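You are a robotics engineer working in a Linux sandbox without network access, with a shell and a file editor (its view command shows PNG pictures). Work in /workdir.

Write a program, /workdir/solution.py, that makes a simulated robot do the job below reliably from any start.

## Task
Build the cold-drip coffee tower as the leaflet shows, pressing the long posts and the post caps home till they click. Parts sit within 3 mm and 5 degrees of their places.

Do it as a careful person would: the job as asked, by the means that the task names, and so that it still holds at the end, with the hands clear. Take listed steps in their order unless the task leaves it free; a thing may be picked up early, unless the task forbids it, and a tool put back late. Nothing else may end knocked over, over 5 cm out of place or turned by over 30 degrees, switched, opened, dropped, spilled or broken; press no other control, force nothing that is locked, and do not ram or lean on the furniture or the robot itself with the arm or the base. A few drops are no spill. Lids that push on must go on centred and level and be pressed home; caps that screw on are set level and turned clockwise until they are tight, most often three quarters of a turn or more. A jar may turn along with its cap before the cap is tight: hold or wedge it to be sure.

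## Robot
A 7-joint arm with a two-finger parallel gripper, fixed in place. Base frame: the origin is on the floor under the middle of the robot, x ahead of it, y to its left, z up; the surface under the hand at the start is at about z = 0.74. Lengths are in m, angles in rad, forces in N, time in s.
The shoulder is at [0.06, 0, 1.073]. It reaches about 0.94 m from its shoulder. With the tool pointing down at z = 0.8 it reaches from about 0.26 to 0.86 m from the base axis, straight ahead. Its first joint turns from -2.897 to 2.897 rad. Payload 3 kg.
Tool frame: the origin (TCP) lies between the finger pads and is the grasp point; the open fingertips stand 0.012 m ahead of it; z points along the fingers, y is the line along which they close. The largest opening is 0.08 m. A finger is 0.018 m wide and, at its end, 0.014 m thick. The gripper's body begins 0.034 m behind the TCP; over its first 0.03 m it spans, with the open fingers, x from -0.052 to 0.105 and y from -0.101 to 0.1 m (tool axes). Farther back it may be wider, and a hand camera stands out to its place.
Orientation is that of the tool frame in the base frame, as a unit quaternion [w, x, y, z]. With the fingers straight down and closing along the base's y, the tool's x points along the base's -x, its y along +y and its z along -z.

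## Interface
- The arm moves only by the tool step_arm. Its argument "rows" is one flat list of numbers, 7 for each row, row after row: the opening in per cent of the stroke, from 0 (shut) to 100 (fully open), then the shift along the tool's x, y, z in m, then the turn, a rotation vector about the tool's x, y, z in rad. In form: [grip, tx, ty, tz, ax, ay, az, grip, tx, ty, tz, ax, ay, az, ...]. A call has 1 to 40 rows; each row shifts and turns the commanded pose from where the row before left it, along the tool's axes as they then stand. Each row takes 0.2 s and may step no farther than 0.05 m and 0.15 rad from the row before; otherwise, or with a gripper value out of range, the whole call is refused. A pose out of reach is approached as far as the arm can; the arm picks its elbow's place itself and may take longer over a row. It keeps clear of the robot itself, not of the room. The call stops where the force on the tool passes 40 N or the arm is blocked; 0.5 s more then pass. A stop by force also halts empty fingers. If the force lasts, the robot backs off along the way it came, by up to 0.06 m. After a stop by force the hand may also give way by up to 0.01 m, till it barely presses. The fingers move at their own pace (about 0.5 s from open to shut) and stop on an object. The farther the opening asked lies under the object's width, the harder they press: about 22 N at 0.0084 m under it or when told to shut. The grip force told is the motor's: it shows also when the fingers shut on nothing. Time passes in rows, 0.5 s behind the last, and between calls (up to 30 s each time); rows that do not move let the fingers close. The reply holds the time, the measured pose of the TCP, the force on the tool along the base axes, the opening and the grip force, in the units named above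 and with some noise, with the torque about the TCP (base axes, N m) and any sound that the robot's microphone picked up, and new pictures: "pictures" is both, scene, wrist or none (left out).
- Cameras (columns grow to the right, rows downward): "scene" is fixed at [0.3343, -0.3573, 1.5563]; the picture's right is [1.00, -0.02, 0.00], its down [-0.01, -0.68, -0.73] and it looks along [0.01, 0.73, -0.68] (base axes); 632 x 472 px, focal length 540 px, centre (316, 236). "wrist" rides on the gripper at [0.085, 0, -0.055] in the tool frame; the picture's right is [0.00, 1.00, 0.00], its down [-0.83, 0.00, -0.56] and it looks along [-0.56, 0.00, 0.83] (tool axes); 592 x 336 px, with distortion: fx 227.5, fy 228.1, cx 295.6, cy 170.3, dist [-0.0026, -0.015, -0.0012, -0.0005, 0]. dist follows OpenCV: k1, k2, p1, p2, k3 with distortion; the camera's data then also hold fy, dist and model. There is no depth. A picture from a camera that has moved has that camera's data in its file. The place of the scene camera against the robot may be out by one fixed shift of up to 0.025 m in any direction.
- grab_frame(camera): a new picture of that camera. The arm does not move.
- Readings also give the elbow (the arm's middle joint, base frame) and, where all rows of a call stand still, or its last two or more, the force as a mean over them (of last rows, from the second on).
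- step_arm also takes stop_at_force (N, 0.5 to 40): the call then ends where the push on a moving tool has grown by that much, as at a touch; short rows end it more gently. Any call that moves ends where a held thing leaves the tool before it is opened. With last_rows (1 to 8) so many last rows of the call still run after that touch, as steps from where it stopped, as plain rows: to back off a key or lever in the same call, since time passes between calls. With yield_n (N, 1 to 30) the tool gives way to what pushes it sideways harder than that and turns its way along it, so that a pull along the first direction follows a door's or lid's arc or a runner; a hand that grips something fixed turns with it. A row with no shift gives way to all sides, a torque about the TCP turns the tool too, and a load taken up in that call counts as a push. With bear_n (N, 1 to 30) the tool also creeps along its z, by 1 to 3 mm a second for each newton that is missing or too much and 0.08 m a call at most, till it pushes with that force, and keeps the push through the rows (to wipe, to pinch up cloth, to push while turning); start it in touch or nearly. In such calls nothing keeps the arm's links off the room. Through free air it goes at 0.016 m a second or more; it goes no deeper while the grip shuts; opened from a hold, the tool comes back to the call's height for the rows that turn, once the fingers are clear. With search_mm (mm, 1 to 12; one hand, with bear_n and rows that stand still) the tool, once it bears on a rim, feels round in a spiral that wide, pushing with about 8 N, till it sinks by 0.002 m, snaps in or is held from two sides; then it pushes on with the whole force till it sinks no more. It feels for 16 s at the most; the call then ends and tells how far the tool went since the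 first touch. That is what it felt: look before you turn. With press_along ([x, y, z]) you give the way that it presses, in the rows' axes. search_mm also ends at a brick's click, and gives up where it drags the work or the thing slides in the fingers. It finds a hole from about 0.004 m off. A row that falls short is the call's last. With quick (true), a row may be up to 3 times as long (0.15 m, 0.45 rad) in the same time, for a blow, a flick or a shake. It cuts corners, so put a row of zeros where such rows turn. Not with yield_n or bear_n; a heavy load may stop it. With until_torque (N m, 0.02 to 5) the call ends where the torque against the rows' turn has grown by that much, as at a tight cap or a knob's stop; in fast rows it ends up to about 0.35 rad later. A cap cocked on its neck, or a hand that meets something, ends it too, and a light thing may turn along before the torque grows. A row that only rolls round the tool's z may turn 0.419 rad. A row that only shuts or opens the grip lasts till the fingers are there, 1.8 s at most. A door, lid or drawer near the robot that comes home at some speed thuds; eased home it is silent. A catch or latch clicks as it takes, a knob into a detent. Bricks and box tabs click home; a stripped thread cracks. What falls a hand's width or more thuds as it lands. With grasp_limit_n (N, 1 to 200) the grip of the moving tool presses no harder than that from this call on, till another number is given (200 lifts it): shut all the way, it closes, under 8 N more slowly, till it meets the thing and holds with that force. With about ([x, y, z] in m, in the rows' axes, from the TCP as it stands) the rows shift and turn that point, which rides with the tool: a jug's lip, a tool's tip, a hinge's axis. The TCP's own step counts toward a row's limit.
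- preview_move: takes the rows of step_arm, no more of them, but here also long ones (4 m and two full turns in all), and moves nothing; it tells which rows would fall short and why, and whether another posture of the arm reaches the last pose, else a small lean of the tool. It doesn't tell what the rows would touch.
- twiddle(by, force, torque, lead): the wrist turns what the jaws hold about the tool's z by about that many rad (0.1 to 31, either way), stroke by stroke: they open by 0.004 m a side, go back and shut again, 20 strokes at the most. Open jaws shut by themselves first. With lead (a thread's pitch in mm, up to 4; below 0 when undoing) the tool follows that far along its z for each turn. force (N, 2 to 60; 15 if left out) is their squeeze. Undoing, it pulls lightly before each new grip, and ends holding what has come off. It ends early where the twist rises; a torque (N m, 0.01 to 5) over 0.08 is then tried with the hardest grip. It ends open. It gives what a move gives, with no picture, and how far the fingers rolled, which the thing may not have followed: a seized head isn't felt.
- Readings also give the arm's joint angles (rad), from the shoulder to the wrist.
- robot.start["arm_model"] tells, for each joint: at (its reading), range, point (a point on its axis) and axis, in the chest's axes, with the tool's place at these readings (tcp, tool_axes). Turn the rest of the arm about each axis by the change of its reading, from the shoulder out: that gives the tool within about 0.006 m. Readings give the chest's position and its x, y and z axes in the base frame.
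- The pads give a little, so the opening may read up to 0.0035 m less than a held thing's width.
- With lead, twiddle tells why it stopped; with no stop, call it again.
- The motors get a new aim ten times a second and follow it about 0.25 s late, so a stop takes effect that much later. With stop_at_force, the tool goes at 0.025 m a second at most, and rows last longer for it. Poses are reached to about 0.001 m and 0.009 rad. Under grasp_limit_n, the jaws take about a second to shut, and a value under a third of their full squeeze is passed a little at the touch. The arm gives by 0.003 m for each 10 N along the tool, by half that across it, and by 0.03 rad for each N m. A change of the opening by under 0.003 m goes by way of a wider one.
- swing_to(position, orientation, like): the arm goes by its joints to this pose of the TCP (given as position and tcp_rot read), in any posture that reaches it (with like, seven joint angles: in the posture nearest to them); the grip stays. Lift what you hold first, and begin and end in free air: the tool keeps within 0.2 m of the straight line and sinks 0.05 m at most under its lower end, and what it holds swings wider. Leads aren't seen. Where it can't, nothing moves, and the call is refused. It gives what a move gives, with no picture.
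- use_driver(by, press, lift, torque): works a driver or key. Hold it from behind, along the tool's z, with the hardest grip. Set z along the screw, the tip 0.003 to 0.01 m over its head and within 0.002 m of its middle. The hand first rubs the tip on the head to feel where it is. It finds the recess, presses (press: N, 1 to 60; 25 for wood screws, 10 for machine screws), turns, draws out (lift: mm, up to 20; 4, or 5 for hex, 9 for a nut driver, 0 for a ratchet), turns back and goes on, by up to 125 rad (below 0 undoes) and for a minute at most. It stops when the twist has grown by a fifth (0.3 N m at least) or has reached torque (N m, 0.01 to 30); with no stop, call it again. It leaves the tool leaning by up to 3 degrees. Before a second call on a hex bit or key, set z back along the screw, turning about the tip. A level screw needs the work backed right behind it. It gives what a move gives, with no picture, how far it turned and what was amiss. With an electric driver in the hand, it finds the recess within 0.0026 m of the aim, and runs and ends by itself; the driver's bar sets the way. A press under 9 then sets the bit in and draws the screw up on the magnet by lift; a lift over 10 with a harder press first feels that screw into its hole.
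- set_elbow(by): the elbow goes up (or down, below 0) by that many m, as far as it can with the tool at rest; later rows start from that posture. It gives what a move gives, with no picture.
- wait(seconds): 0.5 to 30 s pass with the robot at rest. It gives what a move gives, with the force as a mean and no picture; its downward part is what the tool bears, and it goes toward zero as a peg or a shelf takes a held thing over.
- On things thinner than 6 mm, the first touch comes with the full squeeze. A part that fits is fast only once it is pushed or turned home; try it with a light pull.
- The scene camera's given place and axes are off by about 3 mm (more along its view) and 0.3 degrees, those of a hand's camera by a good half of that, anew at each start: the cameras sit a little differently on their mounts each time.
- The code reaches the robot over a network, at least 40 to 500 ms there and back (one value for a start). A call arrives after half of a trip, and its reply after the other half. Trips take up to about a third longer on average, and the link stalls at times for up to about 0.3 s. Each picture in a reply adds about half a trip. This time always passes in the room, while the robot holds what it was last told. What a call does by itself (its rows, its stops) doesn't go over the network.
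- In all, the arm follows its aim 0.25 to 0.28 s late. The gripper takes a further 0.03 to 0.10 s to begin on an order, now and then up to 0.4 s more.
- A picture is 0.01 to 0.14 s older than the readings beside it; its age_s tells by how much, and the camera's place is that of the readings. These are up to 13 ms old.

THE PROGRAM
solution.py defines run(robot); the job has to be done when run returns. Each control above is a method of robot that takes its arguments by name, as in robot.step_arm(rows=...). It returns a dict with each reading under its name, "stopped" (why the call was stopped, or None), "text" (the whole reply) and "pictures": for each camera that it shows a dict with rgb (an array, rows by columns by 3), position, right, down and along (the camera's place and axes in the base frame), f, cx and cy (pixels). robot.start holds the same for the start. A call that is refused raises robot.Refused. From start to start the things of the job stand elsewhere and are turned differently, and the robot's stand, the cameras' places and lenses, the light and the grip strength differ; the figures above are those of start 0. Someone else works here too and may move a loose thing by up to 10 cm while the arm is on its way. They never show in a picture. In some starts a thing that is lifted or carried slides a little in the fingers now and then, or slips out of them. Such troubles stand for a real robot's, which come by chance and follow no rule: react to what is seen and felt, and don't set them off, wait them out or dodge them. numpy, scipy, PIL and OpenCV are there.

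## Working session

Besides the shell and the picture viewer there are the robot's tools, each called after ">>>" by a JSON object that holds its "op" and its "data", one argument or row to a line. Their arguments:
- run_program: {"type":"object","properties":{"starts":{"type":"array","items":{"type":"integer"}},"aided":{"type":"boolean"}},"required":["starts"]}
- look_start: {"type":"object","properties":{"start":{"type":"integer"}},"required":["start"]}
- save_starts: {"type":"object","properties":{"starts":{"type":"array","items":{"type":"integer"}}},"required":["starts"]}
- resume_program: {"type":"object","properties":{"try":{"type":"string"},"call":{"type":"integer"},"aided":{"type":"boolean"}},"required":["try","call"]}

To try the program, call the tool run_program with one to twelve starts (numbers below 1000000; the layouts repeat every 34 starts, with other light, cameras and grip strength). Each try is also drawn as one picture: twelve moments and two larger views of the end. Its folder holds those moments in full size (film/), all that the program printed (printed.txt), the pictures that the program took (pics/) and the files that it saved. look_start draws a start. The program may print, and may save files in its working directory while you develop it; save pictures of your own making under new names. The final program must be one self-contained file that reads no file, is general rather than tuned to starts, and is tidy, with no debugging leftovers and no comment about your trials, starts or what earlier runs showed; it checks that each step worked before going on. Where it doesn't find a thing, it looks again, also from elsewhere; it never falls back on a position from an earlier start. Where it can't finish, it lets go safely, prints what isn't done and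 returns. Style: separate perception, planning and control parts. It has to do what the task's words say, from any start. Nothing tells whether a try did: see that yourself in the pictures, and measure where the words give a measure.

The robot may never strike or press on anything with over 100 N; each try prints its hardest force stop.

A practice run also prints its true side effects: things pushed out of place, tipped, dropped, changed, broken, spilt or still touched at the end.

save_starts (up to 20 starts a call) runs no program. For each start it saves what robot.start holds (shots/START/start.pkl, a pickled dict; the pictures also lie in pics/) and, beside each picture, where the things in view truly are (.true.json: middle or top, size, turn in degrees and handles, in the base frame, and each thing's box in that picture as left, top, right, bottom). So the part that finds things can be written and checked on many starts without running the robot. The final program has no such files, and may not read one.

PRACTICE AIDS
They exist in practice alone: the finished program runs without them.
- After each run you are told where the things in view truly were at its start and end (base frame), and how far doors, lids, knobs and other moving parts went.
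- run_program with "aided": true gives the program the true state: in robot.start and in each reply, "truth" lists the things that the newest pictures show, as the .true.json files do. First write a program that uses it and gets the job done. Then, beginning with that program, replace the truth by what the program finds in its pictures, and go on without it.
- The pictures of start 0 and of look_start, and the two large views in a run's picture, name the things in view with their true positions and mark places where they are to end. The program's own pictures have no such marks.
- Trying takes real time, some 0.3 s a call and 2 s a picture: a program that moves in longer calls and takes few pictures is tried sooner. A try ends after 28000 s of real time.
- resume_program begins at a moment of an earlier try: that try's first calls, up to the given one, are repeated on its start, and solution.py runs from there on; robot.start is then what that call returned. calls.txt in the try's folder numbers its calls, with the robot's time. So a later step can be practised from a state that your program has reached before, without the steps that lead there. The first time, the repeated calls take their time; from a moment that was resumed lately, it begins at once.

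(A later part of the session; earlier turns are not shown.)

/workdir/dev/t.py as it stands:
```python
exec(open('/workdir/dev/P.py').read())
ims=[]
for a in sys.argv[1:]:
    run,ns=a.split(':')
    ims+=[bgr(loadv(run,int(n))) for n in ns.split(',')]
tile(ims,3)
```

```bash
cd /workdir && cat src/e_find.py
```

```text
def likeness(tints, tint):
    """How well colours agree with a tint, from 0 to 1. Dark and strong colours vary more."""
    chroma = 0.03 + 0.025 * abs(tint[0]) + 0.15 * abs(tint[1])
    spread = np.float32([0.12 + 0.2 * abs(tint[0]), chroma, 0.8 * chroma])
    return np.exp(((tints - np.float32(tint)) / spread) ** 2 @ np.float32([-0.5] * 3))


class Chart:
    """Several views laid onto level planes over one square of the table, to find the parts standing there."""
    CELL = 2 * MM

    def __init__(self, views, middle, half, ground=TABLE):
        self.views, self.ground = views, ground
        self.size = 4 * int(half / self.CELL / 2)
        self.corner = flat(middle) - (self.size - 1) / 2 * self.CELL * np.array([1, 1, 0])

    def laid(self, height, images):
        """The weighted sum of one image for each view, laid onto the plane at that height, and the sum of the weights.

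        images(view, lay) gives that image; lay carries one of the view's own onto the plane.
        """
        steps = (np.arange(self.size // 4) * 4 + 1.5) * self.CELL
        x, y = np.meshgrid(steps, steps)
        points = self.corner + np.dstack([x, y, 0 * x + self.ground + height * MM])
        total, cover = 0, 0
        for view in self.views:
            pixels = view.project(points).clip(-1e4, 1e4).astype(np.float32)
            steep = (unit(view.camera.p - points)[..., 2].clip(0) ** 3).astype(np.float32)
            pixels, steep = (cv2.resize(coarse, (self.size, self.size)) for coarse in (pixels, steep))
            weight = steep * cv2.erode(cv2.remap(view.usable, pixels, None, cv2.INTER_NEAREST), None)
            total = total + weight * images(view, lambda image: cv2.remap(image, pixels, None, cv2.INTER_LINEAR))
            cover = cover + weight
        return total, cover

    def offsets(self, radius):
        steps = np.arange(-int(radius * MM / self.CELL) - 3, int(radius * MM / self.CELL) + 4) * self.CELL / MM
        return (steps[None] + 1j * steps[:, None]).astype(np.complex64)

    def roundness(self, radius, height):
        """How well the edges on a plane lie along a circle round each cell."""
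        edges, cover = self.laid(height, lambda view, lay: edge_directions(lay(view.tint[..., 0])))
        offsets = self.offsets(radius)
        ring = np.exp(-0.5 * ((np.abs(offsets) - radius) / 1.5) ** 2)
        ring /= ring.sum()
        turned = ring * np.exp(2j * np.angle(offsets))
        agreement = cv2.filter2D(edges[0], -1, turned.real.copy()) + cv2.filter2D(edges[1], -1, turned.imag.copy())
        return agreement.clip(0) / (cv2.filter2D(cover, -1, ring) + 0.1)

    def coloured(self, inner, outer, height, tint):
        """How well a ring-shaped area round each cell has that tint."""
        alike, cover = self.laid(height, lambda view, lay: lay(likeness(view.tint, tint)))
        distance = np.abs(self.offsets(outer))
        area = ((distance >= inner) & (distance <= outer)).astype(np.float32)
        area /= area.sum()
        return cv2.filter2D(alike, -1, area).clip(0) / (cv2.filter2D(cover, -1, area) + 0.05)

    def colour(self, kind):
        return np.prod([self.coloured(inner, outer, height + kind.raised, tint)
                        for inner, outer, height, tint in kind.patches], 0) ** (1 / len(kind.patches))

    def point(self, row, column):
        return self.corner + [column * self.CELL, row * self.CELL, self.ground]

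    def table_points(self, parts):
        """Points (x, y, z, distance to the edge) of the table: among the parts, and beside them where it is bare."""
        white, cover = self.laid(0, lambda view, lay: lay(np.float32(np.abs(view.tint / [0.35, 0.1, 0.1]).max(2) < 1)))
        cells = np.int32([(point - self.corner)[:2] / self.CELL
                          for part in parts for point in part.pose(part.kind.hull(8))])
        among = cv2.fillConvexPoly(np.zeros(white.shape, np.uint8), cv2.convexHull(cells), 1) > 0
        beside = (ndimage.distance_transform_edt(~among) * self.CELL < 0.13) & (white > 0.7 * cover + 0.05)
        inset = ndimage.distance_transform_edt(among | beside) * self.CELL
        regions = ndimage.label(inset > 0.02)[0]
        rows, columns = 8 * np.array(np.nonzero((regions == np.bincount(regions[regions > 0]).argmax())[::8, ::8]))
        return np.array([(*self.point(row, column), inset[row, column]) for row, column in zip(rows, columns)])

    def guesses(self, kind, most):
        """The likeliest places of a kind on the table, the best first, each with its share of the usual score."""
        shape = np.mean([self.roundness(radius, height) for radius, height in kind.rings], 0)
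        score = shape * self.colour(kind) / kind.usual
        rows, columns = np.nonzero((score == ndimage.maximum_filter(score, 9)) & (score > 0.3))
        best = np.argsort(-score[rows, columns])[:most]
        return [(self.point(rows[i], columns[i]), float(score[rows[i], columns[i]])) for i in best]

    def rack_guesses(self, slots, most):
        """The likeliest poses of a rack in which these slots (kind, u, v) are filled."""
        maps = {kind: np.sqrt(self.colour(kind)) for kind in {kind for kind, _, _ in slots}}
        guesses = []
        for yaw in np.arange(0, 360, 2) * DEG:
            cells = np.round(standing((0, 0, 0), yaw)([(u, v, 0) for _, u, v in slots]) * MM / self.CELL).astype(int)
            score = sum(np.roll(maps[kind], (-y, -x), (0, 1)) for (kind, _, _), (x, y, _) in zip(slots, cells))
            guesses.append((score.max(), standing(self.point(*np.unravel_index(score.argmax(), score.shape)), yaw)))
        scores = np.array([score for score, _ in guesses])
        best = np.argsort(-scores * (scores == ndimage.maximum_filter1d(scores, 9, mode='wrap')))[:most]
        return [guesses[i][1] for i in best]


def best_views(views, part, most):
    """The views that show a part whole and from nearest."""
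    rim = [part.kind.radius * heading(angle) + z * UP for angle in range(6) for z in (0, part.kind.height)]
    merits = [view.sees(view.project(part.pose(rim))).mean() ** 2 / norm(view.camera.p - part.pose.p) for view in views]
    return [views[i] for i in np.argsort(merits)[::-1][:most] if merits[i] > 0]


def with_sockets(views, part):
    """A base or shelf, turned about its axis to where its three sockets break the wood's colour."""
    angles = np.arange(120) * 3 * DEG
    circle = part.pose(part.kind.height * UP + norm(SOCKETS[0]) * MM * np.array([heading(a) for a in angles]))
    total = np.zeros(len(angles))
    for view in views:
        pixels = view.project(circle)
        tints = sample(view.tint, pixels)
        odd = np.linalg.norm(tints - np.median(tints, 0), axis=1).clip(0, 0.6) * view.sees(pixels)
        total += ndimage.gaussian_filter1d(odd, 1, mode='wrap') - ndimage.gaussian_filter1d(odd, 4, mode='wrap')
    return Part(part.kind, part.pose @ standing((0, 0, 0), angles[np.argmax(total.reshape(3, -1).sum(0))]))


def screens_for(view, part, others):
    """The other parts that may hide some of this one, each with its pose in the camera's axes."""
    to_camera = view.camera.inverse()
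    middles = [other.middle - view.camera.p for other in [part, *others]]
    widths = [np.arctan2(np.hypot(other.kind.radius, other.kind.height / 2), 0.8 * norm(middle))
              for other, middle in zip([part, *others], middles)]
    return [(other.kind.lathes, to_camera @ other.pose) for other, middle, width in zip(others, middles[1:], widths[1:])
            if other is not part and unit(middle) @ unit(middles[0]) > np.cos(width + widths[0])]


def locate(views, parts, others=(), spread=4 * MM, swivel=0.0, reaches=(6, 4, 3, 2, 1.5)):
    """Shifts and turns the parts together, level, until they match the views. Returns that motion and the fit."""
    pivot = standing(np.mean([part.pose.p for part in parts], 0))

    def motion(x):
        return pivot.nudged([x[0], x[1], 0, 0, 0, x[2]]) @ pivot.inverse()

    def placing(view, part):
        return lambda x: view.camera.inverse() @ motion(x) @ part.pose

    sightings = [(view, part.kind.lathes, placing(view, part), screens_for(view, part, [*parts, *others]))
                 for view in views for part in parts]
    fit = fit_edges(sightings, [spread, spread, swivel + 1e-6], reaches)
    return motion(fit.x), fit


def seated(views, part, others, support):
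    """Just where a part stands in its seat; None unless the views show it there with that much support."""
    motion, fit = locate(views, [part], others, 1.5 * MM, 0.01 * (part.kind is SHELF))
    pose = motion @ part.pose
    return pose if fit.count > 20 and fit.support > support and sits_at(part, pose) else None


def locate_freely(views, part, others, spread, tilt, reaches):
    """Shifts and tilts a part every way until it matches the views. Returns it in its new pose, and the fit."""
    half = Pose(UP * part.kind.height / 2)

    def pose(x):
        return (part.pose @ half).nudged(x) @ half.inverse()

    def placing(view):
        return lambda x: view.camera.inverse() @ pose(x)

    fit = fit_edges([(view, part.kind.lathes, placing(view), screens_for(view, part, others)) for view in views],
                    [spread] * 3 + [tilt, tilt, 0.05 if part.kind is SHELF else 1e-6], reaches)
    return Part(part.kind, pose(fit.x)), fit


def overlaps(part, others):
    return any(norm(flat(part.pose.p - other.pose.p)) < part.kind.radius + other.kind.radius - 6 * MM
               for other in others)


def identify(chart, wanted, known):
    """As many of the wanted kinds as can be found standing on the table, apart from the parts already known."""
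    candidates = []
    for kind in dict.fromkeys(wanted):
        for point, score in chart.guesses(kind, wanted.count(kind) + 8):
            part = Part(kind, standing(point))
            views = best_views(chart.views, part, 4)
            if views and not overlaps(part, known):
                turns = kind in (BASE, SHELF)
                part = with_sockets(views, part) if turns else part
                motion, fit = locate(views, [part], known, swivel=0.05 * turns, reaches=(3, 2, 1.5))
                if fit.support > 0.55:
                    candidates.append((fit.support + 0.3 * min(score, 1), Part(kind, motion @ part.pose)))
    found = []
    for merit, part in sorted(candidates, key=lambda candidate: -candidate[0]):
        taken = sum(other.kind is part.kind for other in found)
        if merit > 0.85 and taken < wanted.count(part.kind) and not overlaps(part, found):
            found.append(part)
    return found


def identify_rack(chart, slots, known):
    """The pose of the rack with these slots filled, or None."""
    best, support = None, 0.6
    for rack in chart.rack_guesses(slots, 3):
        parts = racked(rack, slots)
        views = best_views(chart.views, parts[len(parts) // 2], 4)
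        if views and not any(overlaps(part, known) for part in parts):
            motion, fit = locate(views, parts, known, swivel=0.04, reaches=(4, 3, 2, 1.5))
            if fit.support > support:
                best, support = motion @ rack, fit.support
    return best


def squared_up(kind, grasp):
    """A round part's pose in the tool's axes once the fingers have closed on it: midway between and along them."""
    if kind is SHELF:
        return grasp
    held_at = grasp(UP * grasp.inverse().p[2])
    turn = swing_between(grasp.axis, unit(grasp.axis * [1, 0, 1]))
    return Pose(held_at * [1, 0, 1] + turn @ (grasp.p - held_at), turn @ grasp.R)


FIRM_GRASP = [1 * MM, 1 * MM, 0.2 * MM, 0.006, 0.006]
LOOSE_GRASP = [3 * MM, 3 * MM, 5 * MM, 0.04, 0.04]


def fit_in_hand(view, kind, grasp, spread, reaches):
    tool = view.camera.inverse() @ view.tool
    axes = Pose(R=grasp.R)

    def moved(x):
        return axes.nudged(x) @ axes.inverse() @ grasp

    fit = fit_edges([(view, kind.lathes, lambda x: tool @ moved(x), ())],
                    [*spread, 0.02 if kind is SHELF else 1e-6], reaches)
    return moved(fit.x), fit


def slide_in_hand(view, kind, grasp):
    """The shift, in the tool's axes, by which the view shows a held part to have slid down in the fingers."""
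    down = unit(view.tool.R.T @ -UP * [1, 0, 1])
    held_at = UP * grasp.inverse().p[2]

    def tried(slide, spread):
        pose, fit = fit_in_hand(view, kind, grasp.shifted(slide * down), spread, (7, 5, 3, 2, 1.5))
        slide = (pose(held_at) - grasp(held_at)) @ down
        return fit.witnesses(grasp.R.T @ down * MM) - 0.1 * abs(slide) / MM, slide

    merit, slide = max(tried(slide * MM, [1 * MM, 1 * MM, 1.5 * MM, 0.015, 0.015]) for slide in range(0, 30, 3))
    return slide * down * (merit > 2.2 + 1.05 * tried(0.0, FIRM_GRASP)[0])


def locate_in_hand(view, kind, grasp):
    """Where a held part is in the tool's axes, starting from the grasp last known."""
    grasp = grasp.shifted(slide_in_hand(view, kind, grasp))
    firm, firm_fit = fit_in_hand(view, kind, grasp, FIRM_GRASP, (6, 4, 3, 2, 1.5))
    loose, loose_fit = fit_in_hand(view, kind, grasp, LOOSE_GRASP, (20, 14, 10, 7, 5, 3, 2, 1.5))
    return loose if loose_fit.support > firm_fit.support + 0.1 else firm


def calibrate(views, base):
    """Finds how the hand camera really sits, from views all round the base. Returns that, the base's pose, the fit."""
    def pose(x):
        return base.pose.nudged([x[0], x[1], 0, 0, 0, x[2]])

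    def placing(view):
        return lambda x: view.given.nudged(x[3:]).inverse() @ pose(x)

    fit = fit_edges([(view, BASE.lathes, placing(view), ()) for view in views],
                    [4 * MM, 4 * MM, 0.05] + [3 * MM] * 3 + [0.005] * 3, (6, 4, 3, 2, 1.5, 1.5))
    return fit.x[3:], pose(fit.x), fit


def standing_points(first, second):
    """Points of the room, from corners that two nearby views have in common."""
    before, after = (view.rgb.mean(2).astype(np.uint8) for view in (first, second))
    corners = cv2.goodFeaturesToTrack(before, 800, 0.02, 4, mask=cv2.erode(first.usable, np.ones((13, 13))))
    if corners is None:
        return np.zeros((0, 3))
    rays = first.rays(corners)
    guess = second.project(first.camera.p + 0.3 * rays).astype(np.float32)[:, None]
    tracking = dict(winSize=(13, 13), maxLevel=2, flags=cv2.OPTFLOW_USE_INITIAL_FLOW)
    there, tracked, _ = cv2.calcOpticalFlowPyrLK(before, after, corners, guess.copy(), **tracking)
    back = cv2.calcOpticalFlowPyrLK(after, before, there, there - (guess - corners), **tracking)[0]
    others = second.rays(there)
    normal = np.cross(rays, others)
    depth = (np.cross(second.camera.p - first.camera.p, others) * normal).sum(1) / ((normal ** 2).sum(1) + 1e-12)
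    points = first.camera.p + depth[:, None] * rays
    sound = (tracked[:, 0] > 0) & second.sees(there[:, 0]) & (np.linalg.norm(back - corners, axis=2)[:, 0] < 0.5)
    return points[sound & (depth > 0.05) & (np.linalg.norm(second.project(points) - there[:, 0], axis=1) < 0.7)]


def clutter_in(pairs, parts):
    """Whatever else stands up from the table, such as the leaflet, as thin columns (x, y, top, radius)."""
< truncated lines 287-312 >
...ius * heading(angle)) * MM + part.kind.height * UP
                          for angle in np.arange(24) * 15 * DEG])

    def hulls(parts):
        return cv2.dilate(covered(part.pose(part.kind.hull(12)) for part in parts), None, iterations=3) > 0

    alike = cv2.dilate(np.max([likeness(view.tint, tint) for tint in kind.tints], 0), None,
                       iterations=1 + (kind is NEEDLE))
    signs = np.clip(3 * alike - 1, -1, 1)
    same = [part for part in known if part.kind.tints & kind.tints]
    discs = [part for part in same if part.kind in (BASE, SHELF)]
    shown = np.where(hulls(same), 0, np.where(hulls(known), signs.clip(0), signs))
    slopes = np.hypot(*np.gradient(cv2.GaussianBlur(view.tint[..., 0], (0, 0), 1.0)))
    shaded = np.minimum(signs, np.clip(cv2.GaussianBlur(slopes, (0, 0), 1.5) / 0.02 - 1, -0.3, 1))
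    for disc in discs:
        inner = disc.kind.rings[1][0]
        rims = covered([ring(disc, inner + 6), *(ring(disc, 10, socket) for socket in SOCKETS)])
        hidden = hulls(part for part in same
                       if part is not disc and part.pose(UP * part.kind.height)[2] > disc.middle[2] + 0.01)
        top = cv2.erode(covered([ring(disc, 80)]) & ~rims, None, iterations=2) > 0
        shown = np.where(top & ~hidden, shaded, shown)
        shown = np.where((covered([ring(disc, inner - 10)]) > 0) & ~hidden, signs.clip(-0.3), shown)
    if kind is FILTER:
        shown = np.minimum(shown, np.clip(cv2.GaussianBlur(slopes, (0, 0), 2.0) / 0.015 - 1, -1, 1)) * (shown != 0)
    return (shown * view.usable).astype(np.float32)


def directions(spacing):
    """Unit vectors all round, about that many rad apart, among them the level and the upright ones."""
    leans = np.linspace(0, np.pi, 2 * int(np.ceil(np.pi / 2 / spacing)) + 1)
    counts = (2 * np.pi * np.sin(leans) / spacing).astype(int) + 1
    return np.array([np.sin(lean) * heading(angle) + np.cos(lean) * UP for lean, count in zip(leans, counts)
                     for angle in np.linspace(0, 2 * np.pi, count, endpoint=False)])


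class Cloud:
    """How far each cell of a box over the table has the colour of a kind of part from all sides."""

    def __init__(self, kind, middle, half, ceiling):
        self.kind, self.cell = kind, max(4 * MM, half / 100)
        self.corner = flat(middle) + [-half, -half, TABLE + self.cell / 2]
        self.size = np.array([2 * half, 2 * half, ceiling - TABLE]) // self.cell
        self.cells = self.corner + self.cell * np.moveaxis(np.indices(self.size.astype(int), dtype=np.float32), 0, -1)
        self.values = None
        half_axis = UP * kind.height / 2
        self.hull, body = kind.hull(8) - half_axis, kind.hull(6) - half_axis
        self.body = body[np.hypot(*body.T[:2]) > kind.radius / 2] * [0.7, 0.7, 0.85]
        if kind.height > 2.2 * kind.radius:
            self.body = np.vstack([self.body, np.linspace(-0.9, 0.9, 12)[:, None] * half_axis])

    def seen_in(self, views, known):
        total, count = 0, 0
        for view in views:
            pixels = view.project(self.cells)
            total, count = total + sample(evidence(view, self.kind, known), pixels), count + view.sees(pixels)
        return total / (count + 1)

    def fill(self, now, before):
        """Takes in views and the parts known in them. What had that colour before or is out of reach is left out."""
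        self.values = self.seen_in(*now) - np.maximum(self.seen_in(*before), 0)
        distance = np.linalg.norm((self.cells - SHOULDER)[..., :2], axis=-1)
        self.values[(distance < 0.2) | (distance > 1.0)] = -1

    def filling(self, centres, axis):
        """How well the part, along that axis, would fill the cloud at each centre; better if it rests on the table."""
        turned = pointing((0, 0, 0), axis)
        index = np.clip((centres[:, None] + turned(self.body) - self.corner) / self.cell + 0.5, 0, self.size - 1)
        scores = self.values[tuple(np.moveaxis(index.astype(int), -1, 0))].mean(1)
        gap = centres[:, 2] + turned(self.hull)[:, 2].min() - TABLE
        return np.where(gap > -self.cell, scores - 0.1 * np.tanh(gap / 0.02), -1)

    def guesses(self):
        """Triples (score, centre, axis) of how the part may lie, the best first."""
        kind, guesses = self.kind, []
        smooth = ndimage.uniform_filter(self.values.clip(0), 2 * int(0.6 * kind.radius / self.cell) + 1, mode='nearest')
        axes = directions(min(0.012 / max(kind.radius, kind.height / 2), 0.5))
        places = max(3, 900 // len(axes))
        centres = self.cells.reshape(-1, 3)[np.argsort(-smooth.ravel())[:1500 * places]]
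        for axis in axes:
            scores = self.filling(centres, axis)
            for _ in range(places):
                best = scores.argmax()
                if scores[best] > 0.05 and (kind is not SHELF or axis[2] > 0):
                    guesses.append((scores[best], centres[best], axis))
                scores[np.linalg.norm(centres - centres[best], axis=1) < 0.03] = -1
        return sorted(guesses, key=lambda guess: -guess[0])


def along_edges(views, part, shifts):
    """How well the part's outline would run along the pictures' edges after each of the shifts."""
    total, count = 0, 20
    for view in best_views(views, part, 3):
        trace = outline(view, part.kind.lathes, view.camera.inverse() @ part.pose, gap=4)
        x, y = trace.normals.T
        grain = sample(view.grain, view.project(part.pose(trace.points) + shifts[:, None]))
        total, count = total + (grain * np.c_[x * x - y * y, 2 * x * y]).sum((1, 2)), count + len(x)
    return total / count


def stray_guesses(views, cloud):
    """Poses of any lean in which a part would fill the cloud: the best by their edges, and the best by colour alone."""
    def pose(centre, axis):
        return pointing(centre - axis * kind.height / 2, axis)

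    def best(guesses, most):
        chosen = []
        for _, centre, axis in sorted(guesses, key=lambda guess: -guess[0]):
            if len(chosen) < most and sum(norm(centre - other) < 0.03 for other, _ in chosen) < most // 2:
                chosen.append((centre, axis))
        return [pose(*guess) for guess in chosen]

    kind, rough, sharp = cloud.kind, cloud.guesses(), []
    shifts = np.array(list(product(range(-3, 4), repeat=3)))
    shifts = shifts[np.linalg.norm(shifts, axis=1) < 3.6] * min(kind.radius / 4, 4 * MM)
    for _, centre, axis in rough[:600]:
        scores = along_edges(views, Part(kind, pose(centre, axis)), shifts) + 0.3 * cloud.filling(centre + shifts, axis)
        sharp.append((scores.max(), centre + shifts[scores.argmax()], axis))
    return best(sharp, 40) + best(rough, 24)


def head_shows(views, needle):
    """How well the views show brass all over the needle's head, which its edges alone hardly tell from its tip."""
    head = needle.pose([(5 * heading(angle) + z * UP) * MM for angle in range(6) for z in (112, 117, 122)])
    tints = np.vstack([np.zeros((1, 3)), *(sample(view.tint, view.project(head)) for view in views)])
    return np.clip(tints[:, 2] / BRASS[2], 0, 1).mean()


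def levelled(part):
    """The part set exactly upright, and on the table, where it is as good as so."""
    if part.pose.lean > max(2 * DEG, 3 * MM / max(part.kind.radius, part.kind.height)):
        return part
    pose = standing(part.pose.p, part.pose.yaw)
    return Part(part.kind, at_height(pose, TABLE) if part.kind.stands and pose.p[2] < TABLE + 3 * MM else pose)


def plausible(part, known):
    """Whether a part found is neither sunk in the table nor a known thing that looks like it."""
    alike = [other.middle for other in known if other.kind is part.kind]
    if part.kind is CAP:
        alike += [other.pose(height * MM * UP) for other in known for height in other.kind.brass]
    return part.lowest > TABLE - 8 * MM and all(norm(point - part.middle) > 0.012 for point in alike)


def find_astray(views, kind, known, guesses):
    """The part of that kind that the views show near one of the guessed poses, or None."""
    def refined(part, most, *limits):
        seen = best_views(views, part, most)
        part, fit = locate_freely(seen, with_sockets(seen, part) if kind is SHELF else part, known, *limits)
        support = fit.support * fit.count / (fit.count + 8) * plausible(part, known)
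        return support + (head_shows(seen, part) if kind is NEEDLE else 0.06 * part.upright), support, part

    rough = sorted((refined(Part(kind, pose), 3, 8 * MM, 0.15, (10, 6, 3, 2)) for pose in guesses),
                   key=lambda fit: -fit[0])
    fine = [refined(part, 6, 3 * MM, 0.06, (5, 3, 2, 1.5, 1.5)) for _, _, part in rough[:6]]
    _, support, part = max(fine, key=lambda fit: fit[0], default=(0, 0, None))
    return levelled(part) if support > 0.55 else None


def poses_near(part):
    """Poses easily mistaken for that of a part: a little to each side, end for end, and for a cap any way up."""
    poses = [part.pose.shifted(shift * 3.5 * MM) for shift in np.vstack([0 * UP, np.eye(3), -np.eye(3)])]
    if part.kind is CAP:
        return poses + [pointing(part.middle - CAP.height / 2 * axis, axis) for axis in directions(0.8)]
    reverse = part.pose.nudged([0, 0, part.kind.height, np.pi, 0, 0])
    return poses + [reverse.shifted(shift * MM * reverse.axis) for shift in (-12, 0, 12) if part.kind is not SHELF]


class Bench:
    """What is known to be on the table: the loose parts, the tower from its base up, and other things."""

    def __init__(self):
        self.loose, self.tower = [], []
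        self.rack, self.slots = None, list(RACK_SLOTS)
        self.clutter = np.zeros((0, 4))
        self.spots = np.zeros((0, 4))   # points of the table, each with its distance to the edge
        self.before = ([], [])          # views of the table as it was at first, and the parts as they stood in them
        self.shunned = []               # poses of the tool at which something went wrong
        self.staged = []                # where the hand has put parts that were badly placed
        self.doubted = []               # parts that have to be found afresh, as they were last known

    @property
    def parts(self):
        return self.tower + self.loose

    def missing(self):
        return [kind for kind in KINDS for _ in range(kind.count - sum(part.kind is kind for part in self.parts))]

    def is_staged(self, part):
        return any(norm(flat(part.middle - point)) < 0.04 for point in self.staged)

    def add(self, part):
        self.loose.append(part)
        if part.slot and part.slot not in self.slots:
            self.slots.append(part.slot)

    def remove(self, part):
        self.loose.remove(part)
        self.slots = [slot for slot in self.slots if slot != part.slot]

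    def move_tower(self, motion):
        for part in self.tower:
            part.pose = motion @ part.pose

    def take_in(self, chart):
        """Adds the missing parts that stand in the chart, in the rack or on the table. Returns those on the table."""
        if len(self.slots) > 1 and not any(part.slot for part in self.loose):
            rack = identify_rack(chart, self.slots, self.parts)
            if rack:
                self.rack, self.loose = rack, self.loose + racked(rack, self.slots)
        found = identify(chart, [kind for kind in self.missing() if not kind.raised], self.parts)
        self.loose += found
        return found

    def homes(self, kind):
        """Parts of this kind as they would stand in the empty slots of the rack."""
        empty = [slot for slot in RACK_SLOTS if slot[0] is kind and all(part.slot != slot for part in self.loose)]
        return racked(self.rack, empty) if self.rack else []

    def open_seats(self, kind):
        return [seat for step in steps_left(self.tower)[:1] if step.kind is kind for seat in seats(step, self.tower)]

    def stray(self, views, kind, middle, half):
        """A missing part of this kind that the views show in any pose, or None."""
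        ceiling = max(part.middle[2] for part in self.tower) + 0.12
        guesses = self.open_seats(kind) + [part.pose for part in self.homes(kind) + self.doubted if part.kind is kind]
        cloud = Cloud(kind, middle, half, ceiling)
        cloud.fill((views, self.parts), self.before)
        return find_astray(views, kind, self.parts, guesses + stray_guesses(views, cloud))

    def take_back(self, part):
        """Adds a part that was astray: to the tower or the rack if it has fallen into a place there."""
        if any(sits_at(part, seat) for seat in self.open_seats(part.kind)):
            self.tower.append(part)
        else:
            self.add(next((home for home in self.homes(part.kind) if sits_at(part, home.pose)), part))

    def check(self, views, place):
        """Forgets the parts near a place that are gone, and those that lie there or stand right at it.

        They have to be found afresh. Of the tower, only the uncovered parts count.
        """
        uncovered = [part for index, part in enumerate(self.tower) if index and not any(
            norm(flat(later.pose.p - part.pose.p)) < later.kind.radius for later in self.tower[index + 1:])]
        self.doubted = [part for part in self.loose
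                        if not part.slot and norm(flat(part.middle - place)) < (0.04 if part.upright else 0.12)]
        self.loose = [part for part in self.loose if part not in self.doubted]
        for part in self.loose + uncovered:
            if norm(flat(part.middle - place)) < 0.2:
                motion, fit = locate(best_views(views, part, 4), [part], self.parts + self.doubted,
                                     swivel=0.03 * (part.kind is SHELF))
                if part in uncovered:
                    if fit.count > 40 and fit.support < 0.35:
                        self.tower.remove(part)
                elif fit.support > 0.5:
                    part.pose = motion @ part.pose
                elif fit.count > 20:
                    self.loose.remove(part)

    def follow_tower(self, views):
        """Finds the tower again, wherever it has been pushed, by its topmost disc. Tells whether it did."""
        disc = [part for part in self.tower if part.kind in (BASE, SHELF)][-1]
        motions = [Pose()]
        for point, _ in Chart(views, disc.pose.p, 0.25, disc.pose.p[2]).guesses(disc.kind, 2):
            yaw = with_sockets(views, Part(disc.kind, standing(point))).pose.yaw
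            motions += [standing(point, yaw + turn * DEG) @ disc.pose.inverse() for turn in (0, 120, 240)]
        best, support = None, 0.45
        for motion in motions:
            parts = [Part(part.kind, motion @ part.pose) for part in self.tower]
            further, fit = locate(best_views(views, parts[0], 3), parts, swivel=0.04)
            if fit.support > support:
                best, support = further @ motion, fit.support + 0.02
        if best:
            self.move_tower(best)
        return best is not None
```

```bash
cd /workdir && OMP_NUM_THREADS=1 python dev/t.py 041_start155:72,73,76,81,84,85,86,88,90
```

```text
(no output)
```

View /workdir/view/a.png

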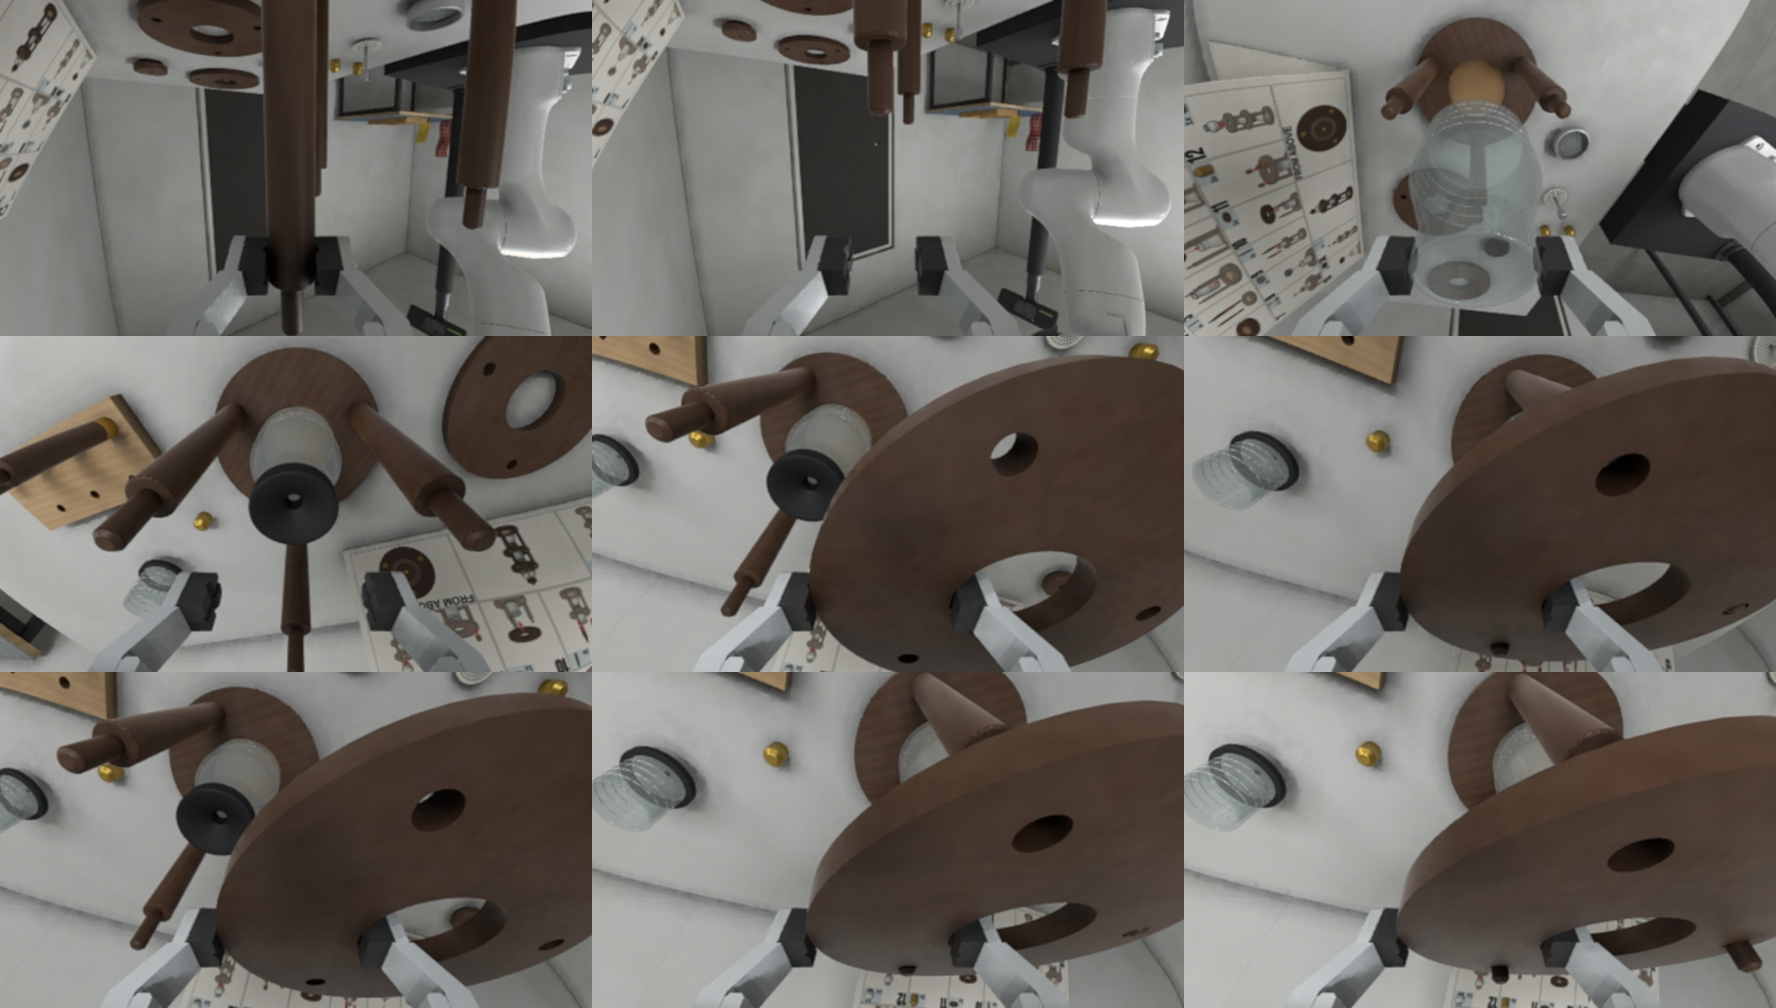

